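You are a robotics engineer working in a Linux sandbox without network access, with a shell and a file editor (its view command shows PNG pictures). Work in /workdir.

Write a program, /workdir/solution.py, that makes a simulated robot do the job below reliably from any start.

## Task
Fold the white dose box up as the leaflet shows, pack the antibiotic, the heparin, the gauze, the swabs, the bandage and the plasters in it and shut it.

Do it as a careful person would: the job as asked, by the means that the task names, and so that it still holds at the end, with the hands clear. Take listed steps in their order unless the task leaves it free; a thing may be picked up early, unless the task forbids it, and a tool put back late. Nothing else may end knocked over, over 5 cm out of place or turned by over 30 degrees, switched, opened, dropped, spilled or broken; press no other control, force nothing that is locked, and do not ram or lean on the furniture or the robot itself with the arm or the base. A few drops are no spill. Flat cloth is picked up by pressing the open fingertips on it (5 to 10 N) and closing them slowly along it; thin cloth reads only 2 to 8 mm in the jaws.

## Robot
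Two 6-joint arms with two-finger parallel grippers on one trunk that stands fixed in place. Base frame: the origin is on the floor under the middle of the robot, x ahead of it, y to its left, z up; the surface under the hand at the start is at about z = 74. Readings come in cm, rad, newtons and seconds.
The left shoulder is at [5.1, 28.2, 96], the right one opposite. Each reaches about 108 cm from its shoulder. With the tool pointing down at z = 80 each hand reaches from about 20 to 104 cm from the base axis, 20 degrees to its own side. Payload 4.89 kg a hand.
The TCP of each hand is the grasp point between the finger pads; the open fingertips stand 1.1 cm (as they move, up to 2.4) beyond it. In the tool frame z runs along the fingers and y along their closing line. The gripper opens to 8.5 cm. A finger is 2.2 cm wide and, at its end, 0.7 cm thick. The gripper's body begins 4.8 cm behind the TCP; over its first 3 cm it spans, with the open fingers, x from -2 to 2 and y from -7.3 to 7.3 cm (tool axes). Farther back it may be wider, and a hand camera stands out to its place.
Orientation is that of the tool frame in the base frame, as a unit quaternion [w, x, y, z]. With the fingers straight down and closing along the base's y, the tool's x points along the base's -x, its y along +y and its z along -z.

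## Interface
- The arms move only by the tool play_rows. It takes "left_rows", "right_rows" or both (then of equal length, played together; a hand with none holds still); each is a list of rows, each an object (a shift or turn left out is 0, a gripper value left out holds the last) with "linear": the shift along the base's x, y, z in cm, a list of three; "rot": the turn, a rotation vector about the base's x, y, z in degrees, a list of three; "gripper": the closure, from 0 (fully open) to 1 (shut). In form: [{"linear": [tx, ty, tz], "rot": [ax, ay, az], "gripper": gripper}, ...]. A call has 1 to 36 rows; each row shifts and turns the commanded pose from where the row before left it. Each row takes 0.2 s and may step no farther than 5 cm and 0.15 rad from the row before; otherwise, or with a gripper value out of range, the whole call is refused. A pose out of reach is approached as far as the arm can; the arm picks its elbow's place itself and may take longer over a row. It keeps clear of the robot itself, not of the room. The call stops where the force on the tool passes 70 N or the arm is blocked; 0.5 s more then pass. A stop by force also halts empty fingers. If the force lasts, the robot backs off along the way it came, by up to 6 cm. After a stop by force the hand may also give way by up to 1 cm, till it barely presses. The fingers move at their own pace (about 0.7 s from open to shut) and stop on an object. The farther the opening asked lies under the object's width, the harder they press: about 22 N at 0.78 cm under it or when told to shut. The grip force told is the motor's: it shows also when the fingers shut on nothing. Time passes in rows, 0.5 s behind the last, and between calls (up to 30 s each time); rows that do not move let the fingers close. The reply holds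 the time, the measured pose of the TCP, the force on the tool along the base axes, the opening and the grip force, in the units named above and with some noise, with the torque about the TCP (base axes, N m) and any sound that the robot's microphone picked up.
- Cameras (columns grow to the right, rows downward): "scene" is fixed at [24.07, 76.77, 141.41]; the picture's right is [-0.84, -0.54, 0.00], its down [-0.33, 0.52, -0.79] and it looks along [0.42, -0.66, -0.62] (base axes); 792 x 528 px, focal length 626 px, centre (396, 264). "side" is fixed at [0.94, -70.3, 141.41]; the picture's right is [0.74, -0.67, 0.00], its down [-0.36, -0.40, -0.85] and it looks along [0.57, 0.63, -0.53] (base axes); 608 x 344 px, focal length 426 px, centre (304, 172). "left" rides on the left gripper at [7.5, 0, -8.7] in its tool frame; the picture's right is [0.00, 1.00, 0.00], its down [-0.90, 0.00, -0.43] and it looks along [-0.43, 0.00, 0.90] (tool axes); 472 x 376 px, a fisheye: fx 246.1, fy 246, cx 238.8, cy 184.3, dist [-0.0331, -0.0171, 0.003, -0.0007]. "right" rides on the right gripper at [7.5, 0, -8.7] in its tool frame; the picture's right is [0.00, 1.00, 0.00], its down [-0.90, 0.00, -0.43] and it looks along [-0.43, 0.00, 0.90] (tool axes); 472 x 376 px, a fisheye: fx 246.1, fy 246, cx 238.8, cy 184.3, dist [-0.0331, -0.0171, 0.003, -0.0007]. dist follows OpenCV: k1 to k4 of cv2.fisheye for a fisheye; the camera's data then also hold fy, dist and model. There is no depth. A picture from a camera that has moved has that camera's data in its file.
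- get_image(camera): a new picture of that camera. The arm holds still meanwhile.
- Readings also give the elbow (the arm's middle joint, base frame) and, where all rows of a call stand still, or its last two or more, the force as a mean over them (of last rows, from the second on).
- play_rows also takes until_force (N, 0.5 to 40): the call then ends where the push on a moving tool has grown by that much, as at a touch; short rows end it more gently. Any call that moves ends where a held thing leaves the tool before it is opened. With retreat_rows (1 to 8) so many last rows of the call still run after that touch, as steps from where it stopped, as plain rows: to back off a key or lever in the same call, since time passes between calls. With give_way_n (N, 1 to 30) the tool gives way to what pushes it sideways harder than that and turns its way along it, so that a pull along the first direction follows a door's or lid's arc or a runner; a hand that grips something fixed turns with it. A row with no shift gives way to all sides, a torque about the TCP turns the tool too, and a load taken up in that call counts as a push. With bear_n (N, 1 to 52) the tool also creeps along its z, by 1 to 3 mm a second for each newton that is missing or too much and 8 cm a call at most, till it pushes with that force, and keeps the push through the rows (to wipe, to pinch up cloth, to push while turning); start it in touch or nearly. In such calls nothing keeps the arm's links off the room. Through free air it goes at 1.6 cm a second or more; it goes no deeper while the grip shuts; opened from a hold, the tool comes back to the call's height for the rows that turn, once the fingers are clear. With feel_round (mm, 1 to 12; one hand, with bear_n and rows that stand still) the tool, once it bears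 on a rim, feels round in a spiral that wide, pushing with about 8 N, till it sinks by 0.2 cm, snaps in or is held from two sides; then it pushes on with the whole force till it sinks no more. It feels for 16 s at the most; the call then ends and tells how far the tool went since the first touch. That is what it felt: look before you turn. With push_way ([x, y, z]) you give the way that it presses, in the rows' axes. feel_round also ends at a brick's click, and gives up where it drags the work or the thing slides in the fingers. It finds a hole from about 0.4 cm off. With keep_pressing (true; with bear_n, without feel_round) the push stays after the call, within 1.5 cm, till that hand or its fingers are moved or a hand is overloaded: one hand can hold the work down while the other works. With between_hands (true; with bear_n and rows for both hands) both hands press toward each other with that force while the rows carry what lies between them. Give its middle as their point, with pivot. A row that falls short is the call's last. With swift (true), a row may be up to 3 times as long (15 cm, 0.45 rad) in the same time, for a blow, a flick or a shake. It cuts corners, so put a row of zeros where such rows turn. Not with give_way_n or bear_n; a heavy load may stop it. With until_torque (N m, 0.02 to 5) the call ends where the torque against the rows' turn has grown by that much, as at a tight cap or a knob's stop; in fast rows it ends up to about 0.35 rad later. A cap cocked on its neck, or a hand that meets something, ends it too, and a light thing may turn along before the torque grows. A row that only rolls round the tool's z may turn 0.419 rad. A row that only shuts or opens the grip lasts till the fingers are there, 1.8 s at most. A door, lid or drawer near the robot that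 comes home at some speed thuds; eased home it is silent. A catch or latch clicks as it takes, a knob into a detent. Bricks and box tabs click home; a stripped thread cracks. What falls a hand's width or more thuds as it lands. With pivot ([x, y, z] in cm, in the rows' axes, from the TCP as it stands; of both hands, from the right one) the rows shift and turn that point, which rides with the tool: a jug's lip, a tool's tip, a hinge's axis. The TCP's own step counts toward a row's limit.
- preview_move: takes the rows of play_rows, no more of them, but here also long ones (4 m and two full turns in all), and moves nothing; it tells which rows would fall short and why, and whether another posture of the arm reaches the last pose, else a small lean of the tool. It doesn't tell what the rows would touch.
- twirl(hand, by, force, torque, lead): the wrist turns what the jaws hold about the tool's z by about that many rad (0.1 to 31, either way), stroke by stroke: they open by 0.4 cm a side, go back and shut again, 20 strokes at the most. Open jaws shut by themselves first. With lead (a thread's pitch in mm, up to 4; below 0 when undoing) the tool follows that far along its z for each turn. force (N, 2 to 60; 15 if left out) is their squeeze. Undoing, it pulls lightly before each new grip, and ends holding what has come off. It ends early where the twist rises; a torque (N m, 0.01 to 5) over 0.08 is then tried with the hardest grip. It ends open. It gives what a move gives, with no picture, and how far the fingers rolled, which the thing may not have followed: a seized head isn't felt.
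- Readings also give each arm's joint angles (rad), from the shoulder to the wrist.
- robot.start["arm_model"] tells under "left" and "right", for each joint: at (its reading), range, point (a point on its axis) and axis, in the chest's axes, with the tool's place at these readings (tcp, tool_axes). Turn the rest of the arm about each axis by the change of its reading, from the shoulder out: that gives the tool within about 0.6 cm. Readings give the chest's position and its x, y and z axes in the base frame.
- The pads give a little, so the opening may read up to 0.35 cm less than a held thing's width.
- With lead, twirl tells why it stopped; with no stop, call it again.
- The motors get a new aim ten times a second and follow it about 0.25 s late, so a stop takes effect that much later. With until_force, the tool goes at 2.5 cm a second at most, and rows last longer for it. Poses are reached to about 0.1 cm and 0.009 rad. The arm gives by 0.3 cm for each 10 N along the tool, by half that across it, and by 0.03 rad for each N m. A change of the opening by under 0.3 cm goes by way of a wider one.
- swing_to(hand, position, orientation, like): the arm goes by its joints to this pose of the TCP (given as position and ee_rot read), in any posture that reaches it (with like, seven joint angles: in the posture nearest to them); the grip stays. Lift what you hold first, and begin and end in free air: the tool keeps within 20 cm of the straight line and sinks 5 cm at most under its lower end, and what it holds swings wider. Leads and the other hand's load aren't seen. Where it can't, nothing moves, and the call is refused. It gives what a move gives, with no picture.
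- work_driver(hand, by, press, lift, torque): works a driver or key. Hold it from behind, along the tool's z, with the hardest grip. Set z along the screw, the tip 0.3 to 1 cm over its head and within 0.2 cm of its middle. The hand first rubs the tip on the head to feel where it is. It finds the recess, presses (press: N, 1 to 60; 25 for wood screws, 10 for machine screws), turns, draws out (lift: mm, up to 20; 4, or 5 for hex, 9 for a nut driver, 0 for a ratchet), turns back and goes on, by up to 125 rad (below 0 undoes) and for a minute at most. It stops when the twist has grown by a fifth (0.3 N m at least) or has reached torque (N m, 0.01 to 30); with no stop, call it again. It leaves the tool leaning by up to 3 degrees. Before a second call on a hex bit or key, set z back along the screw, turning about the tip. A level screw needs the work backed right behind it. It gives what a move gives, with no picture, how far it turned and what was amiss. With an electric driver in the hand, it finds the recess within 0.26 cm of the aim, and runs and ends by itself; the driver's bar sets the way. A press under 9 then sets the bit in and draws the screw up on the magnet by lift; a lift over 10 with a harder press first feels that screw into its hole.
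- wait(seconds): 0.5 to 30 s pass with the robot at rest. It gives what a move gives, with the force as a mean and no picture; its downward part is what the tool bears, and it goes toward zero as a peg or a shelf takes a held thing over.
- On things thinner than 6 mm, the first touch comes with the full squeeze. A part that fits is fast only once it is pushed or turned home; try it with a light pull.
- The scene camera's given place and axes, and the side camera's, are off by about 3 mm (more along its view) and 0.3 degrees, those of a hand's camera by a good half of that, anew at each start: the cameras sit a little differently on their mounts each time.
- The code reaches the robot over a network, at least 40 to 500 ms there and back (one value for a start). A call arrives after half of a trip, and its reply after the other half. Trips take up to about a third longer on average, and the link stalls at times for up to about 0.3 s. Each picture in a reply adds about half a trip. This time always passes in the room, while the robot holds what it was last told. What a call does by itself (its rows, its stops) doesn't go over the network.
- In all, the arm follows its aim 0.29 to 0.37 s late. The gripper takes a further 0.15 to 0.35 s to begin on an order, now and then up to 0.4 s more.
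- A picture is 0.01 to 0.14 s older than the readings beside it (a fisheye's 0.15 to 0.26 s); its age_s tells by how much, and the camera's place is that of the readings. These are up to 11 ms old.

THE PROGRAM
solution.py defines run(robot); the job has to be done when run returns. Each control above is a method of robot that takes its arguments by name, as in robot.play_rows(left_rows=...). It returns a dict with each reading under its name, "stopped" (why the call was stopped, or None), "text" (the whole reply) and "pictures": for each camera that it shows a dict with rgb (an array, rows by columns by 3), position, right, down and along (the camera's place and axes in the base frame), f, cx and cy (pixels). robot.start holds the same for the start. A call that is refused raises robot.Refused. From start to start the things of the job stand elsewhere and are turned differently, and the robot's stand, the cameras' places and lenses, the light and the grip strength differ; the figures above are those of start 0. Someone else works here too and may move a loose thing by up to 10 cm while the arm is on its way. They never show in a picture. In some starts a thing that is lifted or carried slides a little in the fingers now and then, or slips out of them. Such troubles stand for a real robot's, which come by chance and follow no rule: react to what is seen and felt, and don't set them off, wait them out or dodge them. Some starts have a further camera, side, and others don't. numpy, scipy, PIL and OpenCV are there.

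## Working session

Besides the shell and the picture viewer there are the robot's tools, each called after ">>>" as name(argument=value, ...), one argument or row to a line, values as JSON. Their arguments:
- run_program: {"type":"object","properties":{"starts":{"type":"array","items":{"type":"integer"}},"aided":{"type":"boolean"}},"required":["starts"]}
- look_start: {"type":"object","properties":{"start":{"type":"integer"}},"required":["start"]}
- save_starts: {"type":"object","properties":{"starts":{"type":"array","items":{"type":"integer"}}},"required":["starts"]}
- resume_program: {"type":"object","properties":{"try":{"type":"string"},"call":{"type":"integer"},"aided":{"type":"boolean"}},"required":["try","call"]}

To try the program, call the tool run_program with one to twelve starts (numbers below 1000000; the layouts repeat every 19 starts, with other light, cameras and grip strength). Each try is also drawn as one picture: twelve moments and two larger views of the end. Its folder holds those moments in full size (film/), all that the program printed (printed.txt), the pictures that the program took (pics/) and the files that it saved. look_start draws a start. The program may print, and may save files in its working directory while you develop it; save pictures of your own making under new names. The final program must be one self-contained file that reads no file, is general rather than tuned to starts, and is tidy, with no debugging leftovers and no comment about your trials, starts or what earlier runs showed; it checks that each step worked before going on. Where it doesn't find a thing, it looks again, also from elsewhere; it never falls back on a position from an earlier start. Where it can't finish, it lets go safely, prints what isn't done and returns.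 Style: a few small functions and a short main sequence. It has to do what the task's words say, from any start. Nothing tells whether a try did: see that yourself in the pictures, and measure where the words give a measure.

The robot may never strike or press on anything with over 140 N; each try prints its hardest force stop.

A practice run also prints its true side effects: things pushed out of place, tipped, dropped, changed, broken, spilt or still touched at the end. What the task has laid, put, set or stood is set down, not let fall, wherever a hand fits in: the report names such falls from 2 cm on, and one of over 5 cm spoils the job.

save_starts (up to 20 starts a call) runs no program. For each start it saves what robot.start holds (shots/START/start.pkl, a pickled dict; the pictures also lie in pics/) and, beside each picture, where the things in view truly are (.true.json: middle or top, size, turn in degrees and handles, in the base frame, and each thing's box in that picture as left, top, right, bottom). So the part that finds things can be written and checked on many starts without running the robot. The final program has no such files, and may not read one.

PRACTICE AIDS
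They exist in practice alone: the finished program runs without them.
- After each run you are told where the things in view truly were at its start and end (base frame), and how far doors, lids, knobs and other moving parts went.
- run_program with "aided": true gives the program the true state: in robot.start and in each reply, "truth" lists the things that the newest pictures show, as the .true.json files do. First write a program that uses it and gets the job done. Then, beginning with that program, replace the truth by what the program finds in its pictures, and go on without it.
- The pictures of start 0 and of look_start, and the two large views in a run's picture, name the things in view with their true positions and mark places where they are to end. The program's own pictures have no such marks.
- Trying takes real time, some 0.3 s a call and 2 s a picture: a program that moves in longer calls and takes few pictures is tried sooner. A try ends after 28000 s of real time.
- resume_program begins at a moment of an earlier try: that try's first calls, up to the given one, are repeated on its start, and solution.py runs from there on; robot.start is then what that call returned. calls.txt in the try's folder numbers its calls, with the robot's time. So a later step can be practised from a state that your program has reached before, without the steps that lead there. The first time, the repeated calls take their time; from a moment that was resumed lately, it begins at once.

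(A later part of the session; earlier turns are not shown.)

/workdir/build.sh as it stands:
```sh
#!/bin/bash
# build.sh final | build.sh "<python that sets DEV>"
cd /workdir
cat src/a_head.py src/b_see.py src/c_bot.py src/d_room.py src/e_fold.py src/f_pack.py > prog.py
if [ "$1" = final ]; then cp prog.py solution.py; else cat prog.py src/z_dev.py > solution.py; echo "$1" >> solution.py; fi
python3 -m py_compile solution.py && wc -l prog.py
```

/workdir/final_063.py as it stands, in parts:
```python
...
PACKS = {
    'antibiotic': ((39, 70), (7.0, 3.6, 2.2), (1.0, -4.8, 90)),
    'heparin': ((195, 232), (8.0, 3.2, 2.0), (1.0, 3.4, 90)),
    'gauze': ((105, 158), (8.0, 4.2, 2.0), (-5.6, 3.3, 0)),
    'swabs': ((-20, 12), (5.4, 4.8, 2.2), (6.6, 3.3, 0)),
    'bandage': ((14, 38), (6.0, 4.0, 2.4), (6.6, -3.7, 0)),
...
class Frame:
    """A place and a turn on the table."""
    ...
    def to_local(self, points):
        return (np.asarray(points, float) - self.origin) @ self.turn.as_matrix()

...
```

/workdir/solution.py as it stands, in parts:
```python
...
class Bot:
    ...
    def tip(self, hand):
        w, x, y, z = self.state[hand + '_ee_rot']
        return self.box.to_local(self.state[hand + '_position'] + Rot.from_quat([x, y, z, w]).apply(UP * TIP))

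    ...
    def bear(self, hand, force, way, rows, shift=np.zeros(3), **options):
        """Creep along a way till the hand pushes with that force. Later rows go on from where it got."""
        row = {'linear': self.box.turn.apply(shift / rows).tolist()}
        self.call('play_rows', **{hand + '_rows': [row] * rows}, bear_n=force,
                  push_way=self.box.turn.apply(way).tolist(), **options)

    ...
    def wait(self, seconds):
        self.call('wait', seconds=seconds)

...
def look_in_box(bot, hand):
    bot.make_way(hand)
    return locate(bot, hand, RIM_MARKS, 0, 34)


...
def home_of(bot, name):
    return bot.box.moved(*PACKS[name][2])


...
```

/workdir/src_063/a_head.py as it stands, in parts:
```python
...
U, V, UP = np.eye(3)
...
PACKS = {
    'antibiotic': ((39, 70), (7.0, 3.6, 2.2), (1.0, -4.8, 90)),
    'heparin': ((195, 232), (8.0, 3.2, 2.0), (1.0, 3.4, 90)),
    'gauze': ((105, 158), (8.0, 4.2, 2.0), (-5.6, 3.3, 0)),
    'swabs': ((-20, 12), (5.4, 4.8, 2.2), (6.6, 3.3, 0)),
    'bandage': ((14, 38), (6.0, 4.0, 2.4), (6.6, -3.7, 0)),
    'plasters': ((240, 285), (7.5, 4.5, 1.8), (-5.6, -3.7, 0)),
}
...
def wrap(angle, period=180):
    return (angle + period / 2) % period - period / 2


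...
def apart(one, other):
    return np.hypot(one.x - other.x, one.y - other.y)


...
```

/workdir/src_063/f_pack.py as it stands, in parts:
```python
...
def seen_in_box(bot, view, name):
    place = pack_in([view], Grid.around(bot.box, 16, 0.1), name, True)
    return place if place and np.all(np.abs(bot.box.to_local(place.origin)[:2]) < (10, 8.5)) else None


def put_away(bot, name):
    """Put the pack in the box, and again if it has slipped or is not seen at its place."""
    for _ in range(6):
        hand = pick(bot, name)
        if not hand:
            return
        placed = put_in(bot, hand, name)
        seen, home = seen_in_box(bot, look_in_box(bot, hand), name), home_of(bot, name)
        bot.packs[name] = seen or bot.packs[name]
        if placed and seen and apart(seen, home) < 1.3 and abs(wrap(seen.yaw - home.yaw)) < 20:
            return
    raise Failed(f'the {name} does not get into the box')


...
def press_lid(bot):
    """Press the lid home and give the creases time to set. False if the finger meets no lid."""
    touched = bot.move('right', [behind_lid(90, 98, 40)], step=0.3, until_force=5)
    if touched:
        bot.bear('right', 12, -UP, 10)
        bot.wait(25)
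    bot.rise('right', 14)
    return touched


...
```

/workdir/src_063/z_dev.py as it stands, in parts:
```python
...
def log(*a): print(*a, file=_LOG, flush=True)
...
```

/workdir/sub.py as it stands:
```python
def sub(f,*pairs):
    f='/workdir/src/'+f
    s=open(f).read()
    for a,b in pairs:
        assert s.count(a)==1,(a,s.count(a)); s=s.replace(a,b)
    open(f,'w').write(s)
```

```bash
cd /workdir && for r in runs/062_start*; do echo $r; grep -h "press_lid\|is_shut" $r/log.txt | grep -v "rise\|pack" | cut -c1-150; done; grep -h "swing_lid" runs/062_start2014/log.txt | cut -c1-150
```

```text
runs/062_start1212
#337 740.8 press_lid:1207 r(0.05 2.80 5.44) F(-0.3 0.7 1.0) o0.00 | err(-0.29 -0.28 0.7) lid92 wt78 lf88 iw101 fw90 rlw95 llw98 bw90 !! stopped in row
#338 743.4 press_lid:1209.bear12 r(0.05 2.83 5.41) F(-1.3 -1.2 12.2) o0.00 | err(-0.29 -0.28 0.7) lid92 wt78 lf89 iw101 fw90 rlw95 llw98 bw90 
#339 769.0 press_lid:1210.wait l(-3.86 32.03 23.83) F(0.4 0.1 -1.2) o0.03 r(0.09 2.83 5.41) F(-1.0 -0.6 11.7) o0.00 | err(-0.29 -0.28 0.8) lid92 wt78 
#341 780.8 is_shut:1217.wait l(-3.83 32.03 23.80) F(0.3 0.2 0.3) o0.03 r(0.02 2.93 13.57) F(-0.4 -0.1 0.5) o0.00 | err(-0.29 -0.28 0.8) lid92 wt78 iw1
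#342 783.1 is_shut:1218.look r(4.56 -13.09 14.84) F(-0.7 -0.2 0.0) o0.00 | err(-0.29 -0.28 0.7) lbe90 bw90 lid92 rbe90 llw98 ls91 rlw95 rs90 
runs/062_start2014
#393 846.4 press_lid:1207 r(0.04 2.85 5.42) F(0.6 -0.4 1.4) o0.00 | err(-0.12 -0.14 0.7) lid92 wt78 lf88 iw101 fw90 rlw96 llw99 bw90 !! stopped in row
#394 849.1 press_lid:1209.bear12 r(0.06 2.84 5.39) F(-2.1 -0.4 10.4) o0.00 | err(-0.12 -0.14 0.7) lid92 wt78 lf88 iw101 fw90 rlw96 llw99 bw90 
#395 874.7 press_lid:1210.wait l(-3.97 31.91 23.84) F(0.3 0.3 -1.2) o0.00 r(0.09 2.84 5.39) F(-1.7 0.3 12.3) o0.00 | err(-0.22 -0.14 0.3) lid92 wt78 l
#397 886.6 is_shut:1217.wait l(-3.95 31.91 23.82) F(-0.1 -0.6 0.5) o0.00 r(-0.00 2.72 13.38) F(-0.1 -0.1 0.3) o0.00 | err(-0.22 -0.14 0.3) lid93 wt78 
#398 888.9 is_shut:1218.look r(4.68 -13.01 15.08) F(-0.3 0.4 -0.4) o0.00 | err(-0.22 -0.14 0.5) lbe90 bw89 lid93 rbe90 llw99 ls90 rlw96 rs90 
runs/062_start202
#371 871.4 press_lid:1207 r(0.22 2.81 5.44) F(-0.2 0.3 1.8) o0.00 | err(-0.23 -0.30 0.4) lid93 wt80 lf87 iw99 fw90 llw99 rlw96 bw89 !! stopped in row 
#372 874.2 press_lid:1209.bear12 r(0.21 2.90 5.39) F(-1.4 -1.0 12.6) o0.00 | err(-0.23 -0.30 0.4) lid92 wt80 lf88 iw99 fw90 llw99 rlw96 bw90 
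#373 899.9 press_lid:1210.wait l(-3.88 32.46 24.14) F(0.6 0.3 -0.2) o0.03 r(0.23 2.91 5.39) F(-1.0 -0.2 9.8) o0.00 | err(-0.33 -0.29 0.3) lid93 wt80 l
#375 912.1 is_shut:1217.wait l(-3.86 32.47 24.13) F(0.2 0.1 0.0) o0.03 r(0.14 2.88 13.41) F(0.7 0.3 0.2) o0.00 | err(-0.33 -0.29 0.3) lid93 wt80 lf87 
#376 914.6 is_shut:1218.look r(4.41 -13.10 15.01) F(-0.7 0.3 0.3) o0.00 | err(-0.33 -0.29 0.4) bw88 lbe90 lid93 rbe90 llw99 ls91 rlw96 rs90 
runs/062_start2053
#381 970.8 press_lid:1207 r(0.03 2.86 5.42) F(-0.4 0.5 2.3) o0.00 | err(-0.25 -0.06 1.2) lid93 wt78 lf87 iw101 fw90 rlw99 llw100 bw89 !! stopped in ro
#382 973.8 press_lid:1209.bear12 r(0.04 2.85 5.39) F(-1.1 0.6 11.1) o0.00 | err(-0.25 -0.06 1.2) lid93 wt78 lf87 iw101 fw90 rlw99 llw100 bw89 
#383 999.6 press_lid:1210.wait l(-4.21 31.72 24.25) F(-0.8 0.5 1.2) o0.00 r(0.07 2.85 5.39) F(-0.2 -0.3 11.7) o0.00 | err(-0.25 -0.06 1.1) lid93 wt78 
#385 1012.0 is_shut:1217.wait l(-4.19 31.72 24.24) F(-0.6 0.4 0.0) o0.00 r(-0.07 2.75 13.30) F(0.0 -0.4 0.9) o0.00 | err(-0.25 -0.06 1.2) lid93 wt78 i
#386 1014.6 is_shut:1218.look r(4.52 -12.74 14.91) F(0.5 0.2 -1.0) o0.00 | err(-0.25 -0.06 1.2) lbe90 bw89 lid93 rbe90 llw100 ls90 rlw99 rs90 
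runs/062_start2098
#409 1008.8 press_lid:1207 r(0.06 2.81 5.42) F(-0.4 -0.7 1.0) o0.00 | err(0.01 -0.13 0.3) lid94 wt78 lf86 iw101 fw90 llw100 rlw98 bw88 !! stopped in r
#410 1011.8 press_lid:1209.bear12 r(0.07 2.82 5.39) F(-3.0 -0.3 11.8) o0.00 | err(0.01 -0.13 0.3) lid94 wt78 lf86 iw101 fw90 llw100 rlw98 bw88 
#411 1037.7 press_lid:1210.wait l(-4.34 32.00 23.96) F(-0.2 0.3 0.4) o0.00 r(0.09 2.82 5.39) F(-1.7 -0.5 12.2) o0.00 | err(0.01 -0.13 0.5) lid94 wt78 
#413 1050.1 is_shut:1217.wait l(-4.31 32.00 23.94) F(-0.7 0.2 0.8) o0.00 r(0.25 2.91 13.35) F(0.0 -0.2 -0.1) o0.00 | err(0.01 -0.13 0.5) lid94 wt78 iw
#414 1052.5 is_shut:1218.look r(4.23 -13.01 14.80) F(0.2 -0.2 0.1) o0.00 | err(0.01 -0.13 0.3) lbe90 bw88 lid94 rbe90 llw100 ls90 rlw98 rs90 
runs/062_start2135
#364 800.4 press_lid:1207 r(0.11 2.77 5.42) F(-0.3 -1.2 0.4) o0.01 | err(-0.15 -0.07 0.7) lid94 wt78 lf86 iw101 fw90 rlw96 llw99 bw89 !! stopped in ro
#365 803.1 press_lid:1209.bear12 r(0.11 2.77 5.38) F(-2.9 -0.9 14.2) o0.01 | err(-0.15 -0.07 0.7) lid93 wt78 lf87 iw101 fw90 rlw96 llw99 bw89 
#366 828.6 press_lid:1210.wait l(-4.05 31.96 23.93) F(-0.1 0.1 -0.8) o0.02 r(0.12 2.79 5.39) F(-0.3 -0.8 9.7) o0.01 | err(-0.15 -0.07 0.7) lid93 wt78 
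#368 840.5 is_shut:1217.wait l(-4.04 31.93 23.90) F(-0.2 -0.3 0.1) o0.02 r(0.07 2.88 13.42) F(0.5 0.5 0.2) o0.01 | err(-0.15 -0.07 0.7) lid94 wt78 lf8
#369 842.8 is_shut:1218.look r(4.51 -13.07 15.05) F(-0.5 0.7 0.0) o0.01 | err(-0.15 -0.07 0.5) lbe90 bw88 lid94 rbe90 llw99 ls91 rlw96 rs90 
runs/062_start2174
#378 836.9 press_lid:1207 r(0.13 2.91 5.44) F(-0.1 -0.7 0.7) o0.02 | err(-0.24 -0.00 0.5) lid92 wt78 lf88 iw101 fw90 rlw97 llw99 bw90 !! stopped in ro
#379 839.6 press_lid:1209.bear12 r(0.05 2.88 5.38) F(-2.1 -0.2 13.1) o0.02 | err(-0.24 -0.00 0.3) lid92 wt78 lf88 iw101 fw90 rlw97 llw99 bw90 
#380 865.3 press_lid:1210.wait l(-3.90 32.00 23.94) F(-0.4 -0.0 0.6) o0.01 r(0.08 2.89 5.38) F(-1.3 -0.5 12.7) o0.02 | err(-0.24 -0.00 0.5) lid92 wt78
#382 877.3 is_shut:1217.wait l(-3.87 32.00 23.92) F(-0.2 0.5 -0.3) o0.01 r(-0.03 2.85 13.37) F(0.4 -0.5 -0.3) o0.02 | err(-0.24 -0.00 0.6) lid92 wt78 
#383 879.7 is_shut:1218.look r(4.61 -12.94 14.83) F(-0.6 -0.0 0.1) o0.02 | err(-0.24 -0.00 0.3) lbe90 bw90 lid92 rbe90 llw99 ls90 rlw97 rs90 
runs/062_start2212
#389 880.5 press_lid:1207 r(-0.02 2.90 5.43) F(-0.5 0.1 2.4) o0.03 | err(-0.08 -0.07 0.8) lid92 wt78 lf88 iw101 fw90 rlw95 llw99 bw90 !! stopped in ro
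#390 883.4 press_lid:1209.bear12 r(-0.02 2.88 5.41) F(-2.3 -0.3 13.2) o0.03 | err(-0.08 -0.07 0.8) lid93 wt78 lf88 iw101 fw90 rlw95 llw99 bw90 
#391 909.1 press_lid:1210.wait l(-3.98 31.97 24.12) F(-0.2 -0.1 0.4) o0.00 r(0.01 2.88 5.41) F(-2.1 -0.1 13.5) o0.03 | err(-0.08 -0.07 0.8) lid93 wt78
#393 921.1 is_shut:1217.wait l(-3.94 31.98 24.10) F(-0.5 -0.4 -0.1) o0.00 r(0.06 2.80 13.49) F(0.3 0.2 -0.9) o0.03 | err(-0.08 -0.07 0.8) lid93 wt78 i
#394 923.6 is_shut:1218.look r(4.47 -12.98 15.01) F(-0.1 0.3 0.1) o0.03 | err(-0.08 -0.07 0.8) lbe90 bw89 lid93 rbe90 llw99 ls90 rlw95 rs90 
runs/062_start2250
#390 880.2 press_lid:1207 r(0.06 2.89 5.44) F(0.4 1.1 2.1) o0.00 | err(-0.30 -0.03 0.5) lid92 wt78 lf88 iw101 fw90 rlw96 llw99 bw90 !! stopped in row 
#391 883.0 press_lid:1209.bear12 r(0.07 2.89 5.41) F(-1.8 -0.5 13.0) o0.00 | err(-0.30 -0.03 0.5) lid92 wt78 lf88 iw101 fw90 rlw96 llw99 bw90 
#392 908.6 press_lid:1210.wait l(-4.22 31.92 24.15) F(0.0 -0.3 0.6) o0.01 r(0.10 2.90 5.41) F(-0.7 -0.3 12.1) o0.00 | err(-0.30 -0.03 0.7) lid92 wt78 
#394 920.6 is_shut:1217.wait l(-4.19 31.92 24.13) F(1.2 -0.2 0.4) o0.01 r(0.10 2.84 13.41) F(-0.2 -0.2 -0.5) o0.00 | err(-0.30 -0.03 0.7) lid92 wt78 i
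#395 922.8 is_shut:1218.look r(4.46 -13.03 14.99) F(-0.3 0.4 -0.5) o0.00 | err(-0.30 -0.03 0.6) bw90 lbe90 lid92 rbe90 llw99 ls91 rlw96 rs90 
runs/062_start2293
#435 946.6 press_lid:1207 r(-0.04 2.79 5.43) F(1.3 0.1 2.4) o0.00 | err(-0.35 -0.12 0.3) lid92 wt78 lf88 iw101 fw90 rlw97 llw99 bw90 !! stopped in row
#436 949.3 press_lid:1209.bear12 r(-0.04 2.79 5.40) F(-1.4 -1.1 11.9) o0.00 | err(-0.35 -0.12 0.3) lid92 wt78 lf88 iw101 fw90 rlw97 llw99 bw90 
#437 975.0 press_lid:1210.wait l(-4.07 31.98 24.27) F(-0.6 0.3 -0.3) o0.00 r(-0.01 2.80 5.40) F(-0.9 -0.0 12.8) o0.00 | err(-0.35 -0.12 0.2) lid92 wt7
#439 987.0 is_shut:1217.wait l(-4.04 31.99 24.25) F(0.6 -0.6 0.3) o0.00 r(0.10 2.74 13.51) F(-0.3 -0.0 -0.3) o0.00 | err(-0.35 -0.12 0.2) lid92 wt78 l
#440 989.3 is_shut:1218.look r(4.42 -12.98 14.77) F(0.2 -0.3 -0.6) o0.00 | err(-0.35 -0.12 0.1) bw88 lbe90 lid92 rbe90 llw99 ls91 rlw97 rs90 
runs/062_start2331
#393 899.9 press_lid:1207 r(0.10 2.81 5.46) F(0.6 -0.5 2.0) o0.00 | err(-0.24 -0.30 0.5) lid92 wt80 lf88 iw99 fw90 rlw98 llw99 bw90 !! stopped in row 
#394 902.7 press_lid:1209.bear12 r(0.10 2.85 5.43) F(-0.8 -3.7 12.2) o0.00 | err(-0.24 -0.30 0.5) lid92 wt80 lf89 iw99 fw90 rlw98 llw99 bw90 
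#395 928.4 press_lid:1210.wait l(-3.90 32.22 23.92) F(0.6 0.4 0.2) o0.00 r(0.12 2.91 5.39) F(-0.3 -0.7 11.3) o0.00 | err(-0.24 -0.30 0.5) lid92 wt80 l
#397 940.5 is_shut:1217.wait l(-3.87 32.22 23.90) F(0.1 -0.1 -0.4) o0.00 r(0.04 2.88 13.58) F(-0.8 -0.0 -0.2) o0.00 | err(-0.24 -0.30 0.5) lid92 wt80 
#398 942.9 is_shut:1218.look r(4.54 -12.81 14.74) F(-0.5 -0.1 -0.6) o0.00 | err(-0.24 -0.31 0.6) lbe90 bw88 lid92 rbe90 llw99 ls91 rlw98 rs90 
runs/062_start707
#367 948.0 press_lid:1207 r(0.03 2.84 5.42) F(-0.3 -0.3 1.8) o0.00 | err(-0.19 -0.34 1.0) lid93 wt78 lf87 iw101 fw90 rlw97 llw100 bw89 !! stopped in r
#368 951.1 press_lid:1209.bear12 r(0.03 2.84 5.40) F(-2.8 -0.8 11.8) o0.00 | err(-0.19 -0.34 1.0) lid93 wt78 lf87 iw101 fw90 rlw97 llw100 bw89 
#369 977.1 press_lid:1210.wait l(-3.94 32.16 24.28) F(0.1 0.0 0.7) o0.00 r(0.05 2.89 5.40) F(-0.6 -1.1 13.6) o0.00 | err(-0.19 -0.34 1.0) lid93 wt78 l
#371 989.6 is_shut:1217.wait l(-3.91 32.16 24.26) F(0.1 0.2 0.1) o0.00 r(-0.06 2.93 13.37) F(-0.3 1.1 -0.2) o0.00 | err(-0.19 -0.34 1.0) lid92 wt78 lf
#372 992.1 is_shut:1218.look r(4.59 -13.25 14.89) F(0.4 -0.1 -0.1) o0.00 | err(-0.19 -0.34 0.9) lbe90 bw88 lid92 rbe90 llw100 ls90 rlw97 rs90 
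#383 831.3 swing_lid:1199 r(-0.07 -3.25 15.20) F(-0.4 -1.9 0.9) o0.00 | err(-0.12 -0.24 0.2) lid33 wt78 iw101 fw90 lfe91 lf78 rlw96 llw99 
#384 832.4 swing_lid:1199 r(-0.05 -2.12 14.42) F(-0.5 0.1 1.6) o0.00 | err(-0.12 -0.24 0.2) lid40 wt78 iw101 fw90 lfe91 lf78 rlw96 llw99 
#385 833.5 swing_lid:1199 r(0.08 -0.97 13.48) F(0.7 -1.3 1.5) o0.00 | err(-0.12 -0.24 0.2) lid47 wt78 iw101 fw90 lfe91 lf78 llw99 rlw96 
#386 834.8 swing_lid:1199 r(-0.07 0.43 12.45) F(-0.9 -2.3 0.5) o0.00 | err(-0.12 -0.24 0.3) lid55 wt78 iw101 fw90 lfe91 lf78 rlw96 llw99 
#387 835.9 swing_lid:1199 r(-0.02 1.44 11.25) F(0.5 -1.8 3.4) o0.00 | err(-0.12 -0.24 0.2) lid62 wt78 lf85 iw101 fw90 lfe91 rlw96 llw99 
#388 837.0 swing_lid:1199 r(-0.05 2.19 9.86) F(-0.1 -2.7 2.6) o0.00 | err(-0.12 -0.24 0.2) lid70 lf98 wt78 iw101 fw90 lfe91 rlw96 llw99 
#389 838.0 swing_lid:1199 r(0.02 2.53 8.61) F(0.4 0.9 2.3) o0.00 | err(-0.12 -0.24 0.2) lid77 lf103 wt78 iw101 fw90 lfe91 rlw96 llw99 
#390 839.1 swing_lid:1199 r(0.03 2.71 7.49) F(-0.6 -1.6 4.7) o0.00 | err(-0.12 -0.24 0.2) lid82 wt78 lf107 iw101 fw90 lfe90 rlw96 llw99 
```

```bash
cd /workdir && ./build.sh "DEV={'first':9,'box':(70.8,4.5,0)}
def probe(bot):
    bot.wait(0.5); bot.view('right')
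    bot.move('right', [behind_lid(90, 98, 40)], step=0.3, until_force=5)
    for f in (12,12,12,16,20,25):
        bot.bear('right', f, -UP, 10)
    bot.wait(10)
    bot.rise('right', 14)
    print(is_shut(bot))
    bot.park('right')
STEPS[9]=('shut',probe)"
```

```text
1273 prog.py
```

>>> resume_program(
  try="063_start7155",
  call=380,
  aided=true,
)

```text
start 7155: the program ran to its end; ended at 901 s after 17 calls; force stops 0; side effects: none; picture: runs/064_start7155/film.png
truly, at the start (base frame, cm): white dose box middle [73.7, 0.1, 74.1], turned 170.0 degrees; antibiotic middle [69.1, 44.3, 75.1], turned 64.0 degrees; white dose box inside top [73.6, 0.0, 74.3], turned 170.0 degrees; heparin middle [81.4, 25.5, 75.0], turned -5.0 degrees; gauze middle [96.8, 44.0, 75.0], turned -135.0 degrees; swabs middle [79.3, -47.4, 75.1], turned 12.0 degrees; bandage middle [61.1, -44.1, 75.2], turned 172.0 degrees; plasters middle [91.0, -45.4, 74.9], turned 170.0 degrees; white dose box right front ear middle [62.3, 14.7, 74.1], turned to -0.0 degrees (shut 90.0, open 0.0); white dose box inner wall middle [76.9, 18.1, 74.1], turned to -0.0 degrees (shut 90.0, open 0.0); white dose box wall top middle [76.4, 15.2, 74.1], turned to -0.0 degrees (shut 90.0, open 0.0); white dose box front wall middle [75.9, 12.3, 74.1], turned to -0.0 degrees (shut 90.0, open 0.0); white dose box right side middle [60.1, 2.6, 74.1], turned to 0.0 degrees (shut 90.0, open 0.0); white dose box right lid wing middle [56.7, -21.7, 74.1], turned to 0.0 degrees (shut 90.0, open 0.0); white dose box right back ear middle [57.9, -9.5, 74.1], turned to 0.0 degrees (shut 90.0, open 0.0); white dose box lid middle [69.4, -23.6, 74.1], turned to 0.0 degrees (shut 90.0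, open 0.0)
truly, at the end (base frame, cm): white dose box middle [70.8, 4.7, 74.1], turned 180.0 degrees; antibiotic middle [71.5, -0.3, 75.4], turned 90.0 degrees; white dose box inside top [70.8, 4.5, 74.3], turned 180.0 degrees; heparin middle [71.7, 8.1, 75.3], turned -90.0 degrees; swabs middle [77.2, 8.1, 75.4], turned 0.0 degrees; bandage middle [77.4, 1.1, 75.5], turned -180.0 degrees; plasters middle [65.1, 1.0, 75.2], turned 180.0 degrees; white dose box wall top middle [70.8, 14.0, 79.5], turned to 78.4 degrees (shut 90.0, open 0.0); white dose box front wall middle [70.8, 14.3, 76.8], turned to 89.6 degrees (shut 90.0, open 0.0); white dose box right front ear middle [62.6, 14.0, 76.8], turned to 89.6 degrees (shut 90.0, open 0.0); white dose box inner wall middle [70.8, 13.6, 77.0], turned to 100.6 degrees (shut 90.0, open 0.0); white dose box lid flap middle [70.8, 13.2, 76.6], turned to 87.0 degrees (shut 90.0, open 0.0); white dose box left front ear middle [79.0, 14.0, 76.7], turned to 89.6 degrees (shut 90.0, open 0.0); white dose box lid middle [70.8, 4.1, 79.1], turned to 93.0 degrees (shut 90.0, open 0.0); white dose box right side middle [59.7, 4.7, 76.8], turned to 89.5 degrees (shut 90.0, open 0.0); white dose box right lid wing middle [60.4, 4.4, 77.0], turned to 97.1 degrees (shut 90.0, open 0.0)
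truly, parts that move: white dose box right front ear turns from 90 (shut) to 0 (open) degrees: -0 at the start, -10.5 to 162.2 on the way, 89.6 at the end; white dose box inner wall turns from 90 (shut) to 0 (open) degrees: -0 at the start, -0 to 124.3 on the way, 100.6 at the end; white dose box wall top turns from 90 (shut) to 0 (open) degrees: -0 at the start, -0 to 81.1 on the way, 78.4 at the end; white dose box front wall turns from 90 (shut) to 0 (open) degrees: -0 at the start, -0.1 to 90.6 on the way, 89.6 at the end; white dose box right side turns from 90 (shut) to 0 (open) degrees: 0 at the start, 0 to 139.7 on the way, 89.5 at the end; white dose box right lid wing turns from 90 (shut) to 0 (open) degrees: 0 at the start, 0 to 169 on the way, 97.1 at the end; white dose box right back ear turns from 90 (shut) to 0 (open) degrees: 0 at the start, -10.5 to 162.6 on the way, 89.5 at the end; white dose box lid turns from 90 (shut) to 0 (open) degrees: 0 at the start, -2.7 to 93 on the way, 93 at the end
True
The box is folded, packed and shut.
```

```bash
cd /workdir && cp final_063.py solution.py && grep -v "pack #" runs/064_start7155/log.txt | cut -c1-200
```

```text
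== shut #0 
#1 852.4 probe:1383.wait l(-4.93 31.63 23.70) F(-0.5 0.1 0.7) o0.02 r(-0.46 2.74 7.33) F(-0.1 -0.1 0.9) o0.01 | err(0.00 0.00 0.0) lid83 lf95 wt78 iw101 fw90 rlw97 llw99 rs89 
#3 853.9 probe:1384 r(-0.43 2.72 7.29) F(0.1 -0.3 1.2) o0.01 | err(-0.10 -0.00 -0.3) lid83 lf95 wt78 iw101 fw90 rlw97 llw99 rs89 !! stopped in row 3 (right hand): F
#4 856.8 probe:1386.bear12 r(-0.43 2.76 7.10) F(-1.0 -0.1 11.8) o0.01 | err(-0.10 -0.00 -0.3) lid84 lf94 wt78 iw101 fw90 rlw97 llw99 rs89 
#5 859.6 probe:1386.bear12 r(-0.43 2.73 7.09) F(-0.9 -1.6 11.9) o0.01 | err(-0.10 -0.00 -0.3) lid84 lf94 wt78 iw101 fw90 rlw98 llw99 rs89 
#6 862.4 probe:1386.bear12 r(-0.38 2.74 5.39) F(-2.5 0.3 12.2) o0.01 | err(-0.10 -0.00 -0.3) lid92 wt78 lf88 iw101 fw90 rlw97 rs90 llw99 
#7 865.2 probe:1386.bear16 r(-0.37 2.74 5.39) F(-3.4 0.1 16.7) o0.01 | err(-0.10 0.00 -0.4) lid92 wt78 lf88 iw101 fw90 rlw97 rs90 llw99 
#8 868.0 probe:1386.bear20 r(-0.36 2.73 5.39) F(-5.5 -0.6 21.3) o0.01 | err(-0.10 0.00 -0.4) lid93 wt78 lf88 iw101 fw90 rlw97 rs90 llw99 
#9 870.8 probe:1386.bear25 r(-0.35 2.73 5.39) F(-5.4 -0.2 23.8) o0.01 | err(-0.10 0.00 -0.4) lid93 wt78 lf88 iw101 fw90 rlw97 rs90 llw99 
#10 881.4 probe:1387.wait l(-4.99 31.62 23.75) F(0.2 -0.4 -0.3) o0.02 r(-0.29 2.73 5.39) F(-4.8 0.8 25.0) o0.01 | err(-0.10 0.00 -0.4) lid93 wt78 lf88 iw101 fw90 rlw97 llw99 rs90 
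#11 882.8 probe:1388.rise r(-0.25 2.78 12.76) F(-0.1 -0.3 0.3) o0.01 | err(-0.10 0.00 -0.4) lid93 wt78 iw101 lf87 fw90 rlw97 llw99 rs90 
#12 884.0 probe:1388.rise r(-0.24 2.78 13.91) F(-0.2 0.1 0.3) o0.01 | err(-0.10 0.00 -0.4) lid93 wt78 iw101 lf87 fw90 rlw97 llw99 rs90 
#13 894.6 is_shut:1217.wait l(-4.93 31.62 23.70) F(0.2 -0.8 0.4) o0.02 r(-0.24 2.78 13.90) F(-0.6 -0.6 -0.3) o0.01 | err(-0.10 0.00 -0.4) lid93 wt78 iw101 lf87 fw90 rlw97 llw99 rs90 
#14 897.0 is_shut:1218.look r(4.32 -13.05 15.02) F(0.5 0.9 -0.1) o0.01 | err(-0.10 0.00 -0.4) bw89 lbe90 lid93 rbe90 llw99 ls91 rlw97 rs90 
#16 898.7 park:477.rise r(4.28 -13.15 22.02) F(-1.9 -0.5 0.3) o0.01 | err(-0.10 0.00 -0.4) bw89 lbe90 lid93 rbe90 llw99 ls91 rlw97 rs90 
#17 901.4 park:478 r(-3.98 -47.87 24.08) F(-0.1 0.5 -0.8) o0.01 | err(-0.10 0.00 -0.4) wt78 fw90 rfe90 iw101 lf87 lfe90 lid93 rs90 
END {'antibiotic': ([71.5, -0.3, 75.4], 0), 'heparin': ([71.7, 8.1, 75.3], 0), 'gauze': ([64.9, 8.0, 75.3], 0), 'swabs': ([77.2, 8.1, 75.4], 0), 'bandage': ([77.4, 1.1, 75.5], 0), 'plasters': ([65.1, 
```

```bash
cd /workdir; grep -n " 821.9 " runs/063_start5325/calls.txt; ./build.sh "DEV={'first':9,'box':(63.4,8.4,1)}
def probe(bot):
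    bot.wait(0.5); bot.view('right')
    bot.move('right', [behind_lid(90, 98, 40)], step=0.3, until_force=5)
    bot.bear('right', 12, -UP, 10)
    bot.wait(25)
    bot.rise('right', 14)
    for s in (1,2,4,8,15,30,30,30,30):
        bot.wait(s); bot.view('right'); t=_S['new']
        log('   ', {k:(t[k]['now'], t[k]['centre'][2]) for k in ('lid','lid flap','back wall') if k in t})
    print(is_shut(bot))
    bot.park('right')
STEPS[9]=('shut',probe)"
python3 - <<'E'
import re,glob,numpy as np
E=[]
for f in glob.glob('/workdir/runs/062_start*/log.txt'):
    L=open(f).read().split('== pack the box')[1].split('== shut')[0].splitlines()
    for a,b in zip(L,L[1:]):
        if a.startswith('   fit') and 'locate' in a:
            m=re.match(r'   pack #\d+ (\w+) \(.*?\) err\((\S+) (\S+) (\S+)\)',b)
            if m:E.append([float(x) for x in m.groups()[1:]])
E=np.array(E);print(len(E),E.mean(0),E.std(0),np.abs(E).max(0))
E
```

```text
381:381 821.9 s play_rows
1273 prog.py
85 [ 0.11952941 -0.03223529  0.02352941] [0.13743795 0.28768192 1.8972207 ] [ 0.47  2.35 16.  ]
```

>>> resume_program(
  try="063_start5325",
  call=381,
  aided=true,
)

```text
start 5325: the program ran to its end; ended at 1028 s after 29 calls; force stops 0; side effects: none; picture: runs/065_start5325/film.png
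truly, at the start (base frame, cm): white dose box middle [65.4, 0.4, 74.1], turned -171.0 degrees; antibiotic middle [49.4, 26.1, 75.1], turned -119.0 degrees; white dose box inside top [65.4, 0.2, 74.3], turned -171.0 degrees; heparin middle [68.4, 36.0, 75.0], turned -37.0 degrees; gauze middle [87.4, 14.0, 75.0], turned -25.0 degrees; swabs middle [57.9, -54.1, 75.1], turned -134.0 degrees; bandage middle [55.3, -38.3, 75.2], turned 8.0 degrees; plasters middle [75.5, -52.1, 74.9], turned -142.0 degrees; white dose box right lid wing middle [56.7, -25.8, 74.1], turned to 0.0 degrees (shut 90.0, open 0.0); white dose box inner wall middle [62.5, 18.4, 74.1], turned to -0.0 degrees (shut 90.0, open 0.0); white dose box wall top middle [62.9, 15.5, 74.1], turned to -0.0 degrees (shut 90.0, open 0.0); white dose box left front ear middle [77.1, 14.7, 74.1], turned to -0.0 degrees (shut 90.0, open 0.0); white dose box right back ear middle [53.7, -13.9, 74.1], turned to 0.0 degrees (shut 90.0, open 0.0); white dose box front wall middle [63.4, 12.6, 74.1], turned to -0.0 degrees (shut 90.0, open 0.0); white dose box lid middle [69.2, -23.4, 74.1], turned to 0.0 degrees (shut 90.0, open 0.0); white dose box lid flap middle [71.1, -34.6, 74.1], turned to 0.0 degrees (shut 90.0, open 0.0)
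truly, at the end (base frame, cm): white dose box middle [63.4, 8.6, 74.1], turned -179.0 degrees; antibiotic middle [64.4, 3.8, 75.4], turned -89.0 degrees; white dose box inside top [63.4, 8.5, 74.3], turned -179.0 degrees; heparin middle [64.2, 12.2, 75.3], turned -89.0 degrees; gauze middle [57.8, 12.0, 75.3], turned 1.0 degrees; swabs middle [69.9, 12.0, 75.4], turned -178.0 degrees; bandage middle [70.0, 5.0, 75.5], turned 1.0 degrees; plasters middle [57.8, 4.9, 75.2], turned -179.0 degrees; white dose box wall top middle [63.2, 18.0, 79.5], turned to 78.3 degrees (shut 90.0, open 0.0); white dose box front wall middle [63.2, 18.3, 76.8], turned to 89.6 degrees (shut 90.0, open 0.0); white dose box right front ear middle [54.9, 17.8, 76.8], turned to 89.6 degrees (shut 90.0, open 0.0); white dose box inner wall middle [63.2, 17.6, 77.0], turned to 100.8 degrees (shut 90.0, open 0.0); white dose box lid flap middle [63.2, 17.1, 77.4], turned to 87.9 degrees (shut 90.0, open 0.0); white dose box left front ear middle [71.4, 18.1, 76.8], turned to 89.6 degrees (shut 90.0, open 0.0); white dose box lid middle [63.4, 7.9, 79.5], turned to 91.8 degrees (shut 90.0, open 0.0); white dose box right lid wing middle [52.9, 8.1, 77.5], turned to 96.0 degrees (shut 90.0, open 0.0)
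truly, parts that move: white dose box right lid wing turns from 90 (shut) to 0 (open) degrees: 0 at the start, 0 to 167.5 on the way, 96 at the end; white dose box inner wall turns from 90 (shut) to 0 (open) degrees: -0 at the start, -0 to 123.7 on the way, 100.8 at the end; white dose box wall top turns from 90 (shut) to 0 (open) degrees: -0 at the start, -0 to 81.1 on the way, 78.3 at the end; white dose box left front ear turns from 90 (shut) to 0 (open) degrees: -0 at the start, -20.9 to 160.6 on the way, 89.6 at the end; white dose box right back ear turns from 90 (shut) to 0 (open) degrees: 0 at the start, -12.6 to 161.8 on the way, 89.5 at the end; white dose box front wall turns from 90 (shut) to 0 (open) degrees: -0 at the start, -0.1 to 90.6 on the way, 89.6 at the end; white dose box lid turns from 90 (shut) to 0 (open) degrees: 0 at the start, -2.4 to 92 on the way, 91.8 at the end; white dose box lid flap turns from 90 (shut) to 0 (open) degrees: 0 at the start, 0 to 134.9 on the way, 87.9 at the end
True
The box is folded, packed and shut.
```

```bash
cd /workdir && cp final_063.py solution.py && grep -v "pack #" runs/065_start5325/log.txt | sed 's/ l(-[^)]*) F([^)]*) o0.0[0-9]//' | cut -c1-170 | grep -v "probe:1389.wait" | head -24
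```

```text
== shut #0 
#1 823.0 probe:1383.wait r(-0.24 2.74 7.24) F(-0.2 0.3 -0.2) o0.01 | err(0.00 0.00 0.0) lid84 lf94 wt78 iw101 fw90 rlw96 llw99 bw90 
#3 825.4 probe:1384 r(-0.09 2.75 5.42) F(0.6 0.5 1.6) o0.01 | err(0.00 0.00 0.2) lid92 wt78 lf88 iw101 fw90 rlw96 llw99 bw90 !! stopped in row 9 (right hand): F
#4 828.1 probe:1385.bear12 r(-0.07 2.80 5.39) F(-1.6 -0.7 13.2) o0.01 | err(0.00 0.00 0.2) lid92 wt78 lf89 iw101 fw90 rlw96 llw99 bw90 
#5 853.6 probe:1386.wait r(-0.05 2.81 5.39) F(-0.2 0.3 13.0) o0.01 | err(-0.10 0.00 0.0) lid92 wt78 lf89 iw101 fw90 rlw96 llw99 bw90 
#6 855.0 probe:1387.rise r(-0.06 2.77 13.37) F(-0.3 -1.1 0.2) o0.01 | err(-0.10 0.00 0.0) lid92 wt78 lf88 iw101 fw90 rlw96 llw99 bw88 
    {'lid': (91.8, 79.5), 'lid flap': (87.9, 77.4), 'back wall': (87.6, 76.8)}
    {'lid': (91.8, 79.5), 'lid flap': (87.9, 77.4), 'back wall': (87.6, 76.8)}
    {'lid': (91.8, 79.5), 'lid flap': (87.9, 77.4), 'back wall': (87.6, 76.8)}
    {'lid': (91.8, 79.5), 'lid flap': (87.9, 77.4), 'back wall': (87.6, 76.8)}
    {'lid': (91.8, 79.5), 'lid flap': (87.9, 77.4), 'back wall': (87.6, 76.8)}
    {'lid': (91.8, 79.5), 'lid flap': (87.9, 77.4), 'back wall': (87.6, 76.8)}
    {'lid': (91.8, 79.5), 'lid flap': (87.9, 77.4), 'back wall': (87.6, 76.8)}
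    {'lid': (91.8, 79.5), 'lid flap': (87.9, 77.4), 'back wall': (87.6, 76.8)}
    {'lid': (91.8, 79.5), 'lid flap': (87.9, 77.4), 'back wall': (87.6, 76.8)}
#25 1021.2 is_shut:1217.wait r(-0.05 2.77 13.38) F(-0.5 0.1 0.2) o0.01 | err(-0.10 0.00 0.0) lid92 wt78 lf88 iw101 fw90 rlw96 llw99 bw88 
#26 1023.3 is_shut:1218.look r(4.53 -12.91 15.05) F(-0.7 -0.7 0.5) o0.01 | err(-0.10 0.00 -0.0) lbe90 bw88 lid92 rbe90 llw99 ls90 rlw96 rs90 
#28 1024.8 park:477.rise r(4.57 -13.05 21.91) F(0.0 0.1 0.2) o0.01 | err(-0.10 0.00 -0.1) lbe90 bw88 lid92 llw99 rbe90 ls90 rlw96 wt78 
#29 1027.5 park:478 r(-4.23 -47.90 24.04) F(0.9 -0.6 -0.4) o0.01 | err(-0.10 0.00 0.0) wt78 fw90 rfe90 iw101 lf88 lfe90 lid92 rlw96 
END {'antibiotic': ([64.4, 3.8, 75.4], 0), 'heparin': ([64.2, 12.2, 75.3], 0), 'gauze': ([57.8, 12.0, 75.3], 0), 'swabs': ([69.9, 12.0, 75.4], 0), 'bandage': ([70.0, 5.0,
```

```bash
cd /workdir && python3 - <<'E'
import re,glob,numpy as np
import importlib.util
spec=importlib.util.spec_from_file_location('p','final_063.py');p=importlib.util.module_from_spec(spec);spec.loader.exec_module(p)
D={k:[] for k in p.PACKS}
for f in glob.glob('/workdir/runs/062_start*/log.txt'):
    L=open(f).read().split('== pack the box')[1].split('== shut')[0].splitlines()
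    for i,(a,b) in enumerate(zip(L,L[1:])):
        if a.startswith('   fit') and any('release' in l for l in L[max(0,i-7):i]) and 'pack #' not in L[i+2]:
            m=re.match(r'   pack #\d+ (\w+) \((\S+) (\S+) (\S+)\)',b); q=re.search(r'\((\S+) (\S+) (\S+)\) q',a)
            if m:
                F=p.Frame(*map(float,q.groups())); u=F.to_local((float(m[2]),float(m[3]),74))[:2]-p.PACKS[m[1]][2][:2]
                D[m[1]].append(u)
for k,v in D.items():
    v=np.array(v); print(k,len(v),v.mean(0).round(2),v.std(0).round(2),np.abs(v).max(0).round(2))
# true end offsets
D={k:[] for k in p.PACKS}
txt="""64.4 9.9 -6 64.9 5.7 65.9 13.2 58.9 13.8 71.4 12.6 70.6 5.5 58.3 6.7
54.8 6.9 1 55.8 2.2 55.9 10.3 49.3 10.2 61.3 10.3 61.4 3.5 49.3 3.0
69.4 1.1 -2 70.3 -3.6 70.6 4.3 64.0 4.5 76.2 3.8 75.9 -2.9 63.6 -2.4
70.3 4.8 2 71.5 0.1 71.2 8.0 64.8 8.0 76.9 8.3 77.2 1.4 64.7 1.0
71.6 7.8 -2 72.4 3.0 72.8 11.2 66.0 11.5 78.5 10.8 78.2 3.6 65.6 4.2
63.4 8.6 1 64.4 3.8 64.2 12.2 57.7 11.9 69.9 12.0 70.0 5.0 57.8 4.9
68.3 9.1 3 69.3 4.4 68.9 12.5 62.5 12.4 74.5 12.8 74.7 5.6 62.8 5.2
65.3 0.5 2 66.5 -4.3 66.1 4.1 59.3 3.7 71.6 4.2 71.9 -2.9 59.7 -3.5
66.3 9.5 -2 67.1 4.5 67.2 12.8 60.7 13.0 72.9 12.6 72.6 5.6 60.5 6.1
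69.4 9.2 2 70.7 4.6 70.4 12.8 63.8 12.3 75.8 13.0 76.3 5.9 64.1 5.5
71.4 7.5 2 72.6 2.7 72.2 10.9 65.7 10.8 77.9 11.1 77.9 4.0 65.8 3.6
70.8 4.7 0 71.5 -0.3 71.6 8.1 64.8 8.0 77.1 8.0 77.3 1.1 65.0 1.0"""
for l in txt.splitlines():
    a=list(map(float,l.split()));F=p.Frame(*a[:3])
    for k,n in enumerate(p.PACKS): D[n].append(F.to_local((a[3+2*k],a[4+2*k],74))[:2]-p.PACKS[n][2][:2])
for k,v in D.items():
    v=np.array(v); print('true',k,v.mean(0).round(2),v.std(0).round(2),np.abs(v).max(0).round(2))
E
```

```text
antibiotic 12 [ 0.13 -0.17] [0.11 0.13] [0.25 0.4 ]
heparin 12 [0.1  0.12] [0.08 0.11] [0.31 0.3 ]
gauze 12 [-0.1   0.13] [0.2  0.13] [0.42 0.38]
swabs 12 [0.28 0.09] [0.12 0.09] [0.48 0.22]
bandage 12 [ 0.18 -0.04] [0.15 0.11] [0.43 0.34]
plasters 12 [-0.06 -0.09] [0.15 0.09] [0.31 0.24]
true antibiotic [-0.04  0.06] [0.12 0.21] [0.3  0.68]
true heparin [-0.03  0.  ] [0.14 0.12] [0.22 0.23]
true gauze [-0.06  0.08] [0.18 0.11] [0.4 0.3]
true swabs [-0.04  0.02] [0.14 0.15] [0.3  0.36]
true bandage [-0.05  0.01] [0.16 0.12] [0.39 0.27]
true plasters [-0.09  0.01] [0.11 0.1 ] [0.27 0.19]
```

```bash
cd /workdir && python3 - <<'E'
from sub import sub
sub('a_head.py',
 ("(1.0, -4.8, 90)","(0.75, -4.8, 90)"),
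 ("(1.0, 3.4, 90)","(1.25, 3.4, 90)"),
 ("(-5.6, 3.3, 0)","(-5.2, 3.3, 0)"),
 ("(6.6, 3.3, 0)","(6.4, 3.3, 0)"),
 ("(6.6, -3.7, 0)","(6.3, -3.7, 0)"),
 ("(-5.6, -3.7, 0)","(-5.55, -3.7, 0)"))
sub('f_pack.py',
 ('''def put_away(bot, name):
''','''def lies_well(bot, name, place):
    """Whether the pack lies at its place, clear of its neighbours and of where the lid's wings come down."""
    home = home_of(bot, name)
    off = bot.box.to_local(place.origin) - bot.box.to_local(home.origin)
    return np.all(np.abs(off[:2]) < (0.7, 1.3)) and abs(wrap(place.yaw - home.yaw)) < 20


def put_away(bot, name):
'''),
 ('''        seen, home = seen_in_box(bot, look_in_box(bot, hand), name), home_of(bot, name)
''','''        seen = seen_in_box(bot, look_in_box(bot, hand), name)
'''),
 ('''        if placed and seen and apart(seen, home) < 1.3 and abs(wrap(seen.yaw - home.yaw)) < 20:
''','''        if placed and seen and lies_well(bot, name, seen):
'''),
 ('''    """Press the lid home and give the creases time to set. False if the finger meets no lid."""
''','''    """Press till the lid is level with the walls and give the creases time to set. False if there is no lid."""
'''),
 ('''    if touched:
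        bot.bear('right', 12, -UP, 10)
        bot.wait(25)
''','''    for _ in range(10 if touched else 0):
        bot.bear('right', 12, -UP, 10)
        if bot.tip('right')[2] < 5.7:
            bot.wait(25)
            break
'''))
E
./build.sh final && diff final_063.py solution.py; awk 'length>120' solution.py | wc -l
python3 -c "
c=[9001+20*k for k in range(12,24)]; print(c,[x%19 for x in c])"
```

```text
1282 prog.py
45,50c45,50
<     'antibiotic': ((39, 70), (7.0, 3.6, 2.2), (1.0, -4.8, 90)),
<     'heparin': ((195, 232), (8.0, 3.2, 2.0), (1.0, 3.4, 90)),
<     'gauze': ((105, 158), (8.0, 4.2, 2.0), (-5.6, 3.3, 0)),
<     'swabs': ((-20, 12), (5.4, 4.8, 2.2), (6.6, 3.3, 0)),
<     'bandage': ((14, 38), (6.0, 4.0, 2.4), (6.6, -3.7, 0)),
<     'plasters': ((240, 285), (7.5, 4.5, 1.8), (-5.6, -3.7, 0)),
---
>     'antibiotic': ((39, 70), (7.0, 3.6, 2.2), (0.75, -4.8, 90)),
>     'heparin': ((195, 232), (8.0, 3.2, 2.0), (1.25, 3.4, 90)),
>     'gauze': ((105, 158), (8.0, 4.2, 2.0), (-5.2, 3.3, 0)),
>     'swabs': ((-20, 12), (5.4, 4.8, 2.2), (6.4, 3.3, 0)),
>     'bandage': ((14, 38), (6.0, 4.0, 2.4), (6.3, -3.7, 0)),
>     'plasters': ((240, 285), (7.5, 4.5, 1.8), (-5.55, -3.7, 0)),
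1168a1169,1175
> def lies_well(bot, name, place):
>     """Whether the pack lies at its place, clear of its neighbours and of where the lid's wings come down."""
>     home = home_of(bot, name)
>     off = bot.box.to_local(place.origin) - bot.box.to_local(home.origin)
>     return np.all(np.abs(off[:2]) < (0.7, 1.3)) and abs(wrap(place.yaw - home.yaw)) < 20
> 
> 
1176c1183
<         seen, home = seen_in_box(bot, look_in_box(bot, hand), name), home_of(bot, name)
---
>         seen = seen_in_box(bot, look_in_box(bot, hand), name)
1178c1185
<         if placed and seen and apart(seen, home) < 1.3 and abs(wrap(seen.yaw - home.yaw)) < 20:
---
>         if placed and seen and lies_well(bot, name, seen):
1206c1213
<     """Press the lid home and give the creases time to set. False if the finger meets no lid."""
---
>     """Press till the lid is level with the walls and give the creases time to set. False if there is no lid."""
1208c1215
<     if touched:
---
>     for _ in range(10 if touched else 0):
1210c1217,1219
<         bot.wait(25)
---
>         if bot.tip('right')[2] < 5.7:
>             bot.wait(25)
>             break
0
[9241, 9261, 9281, 9301, 9321, 9341, 9361, 9381, 9401, 9421, 9441, 9461] [7, 8, 9, 10, 11, 12, 13, 14, 15, 16, 17, 18]
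```

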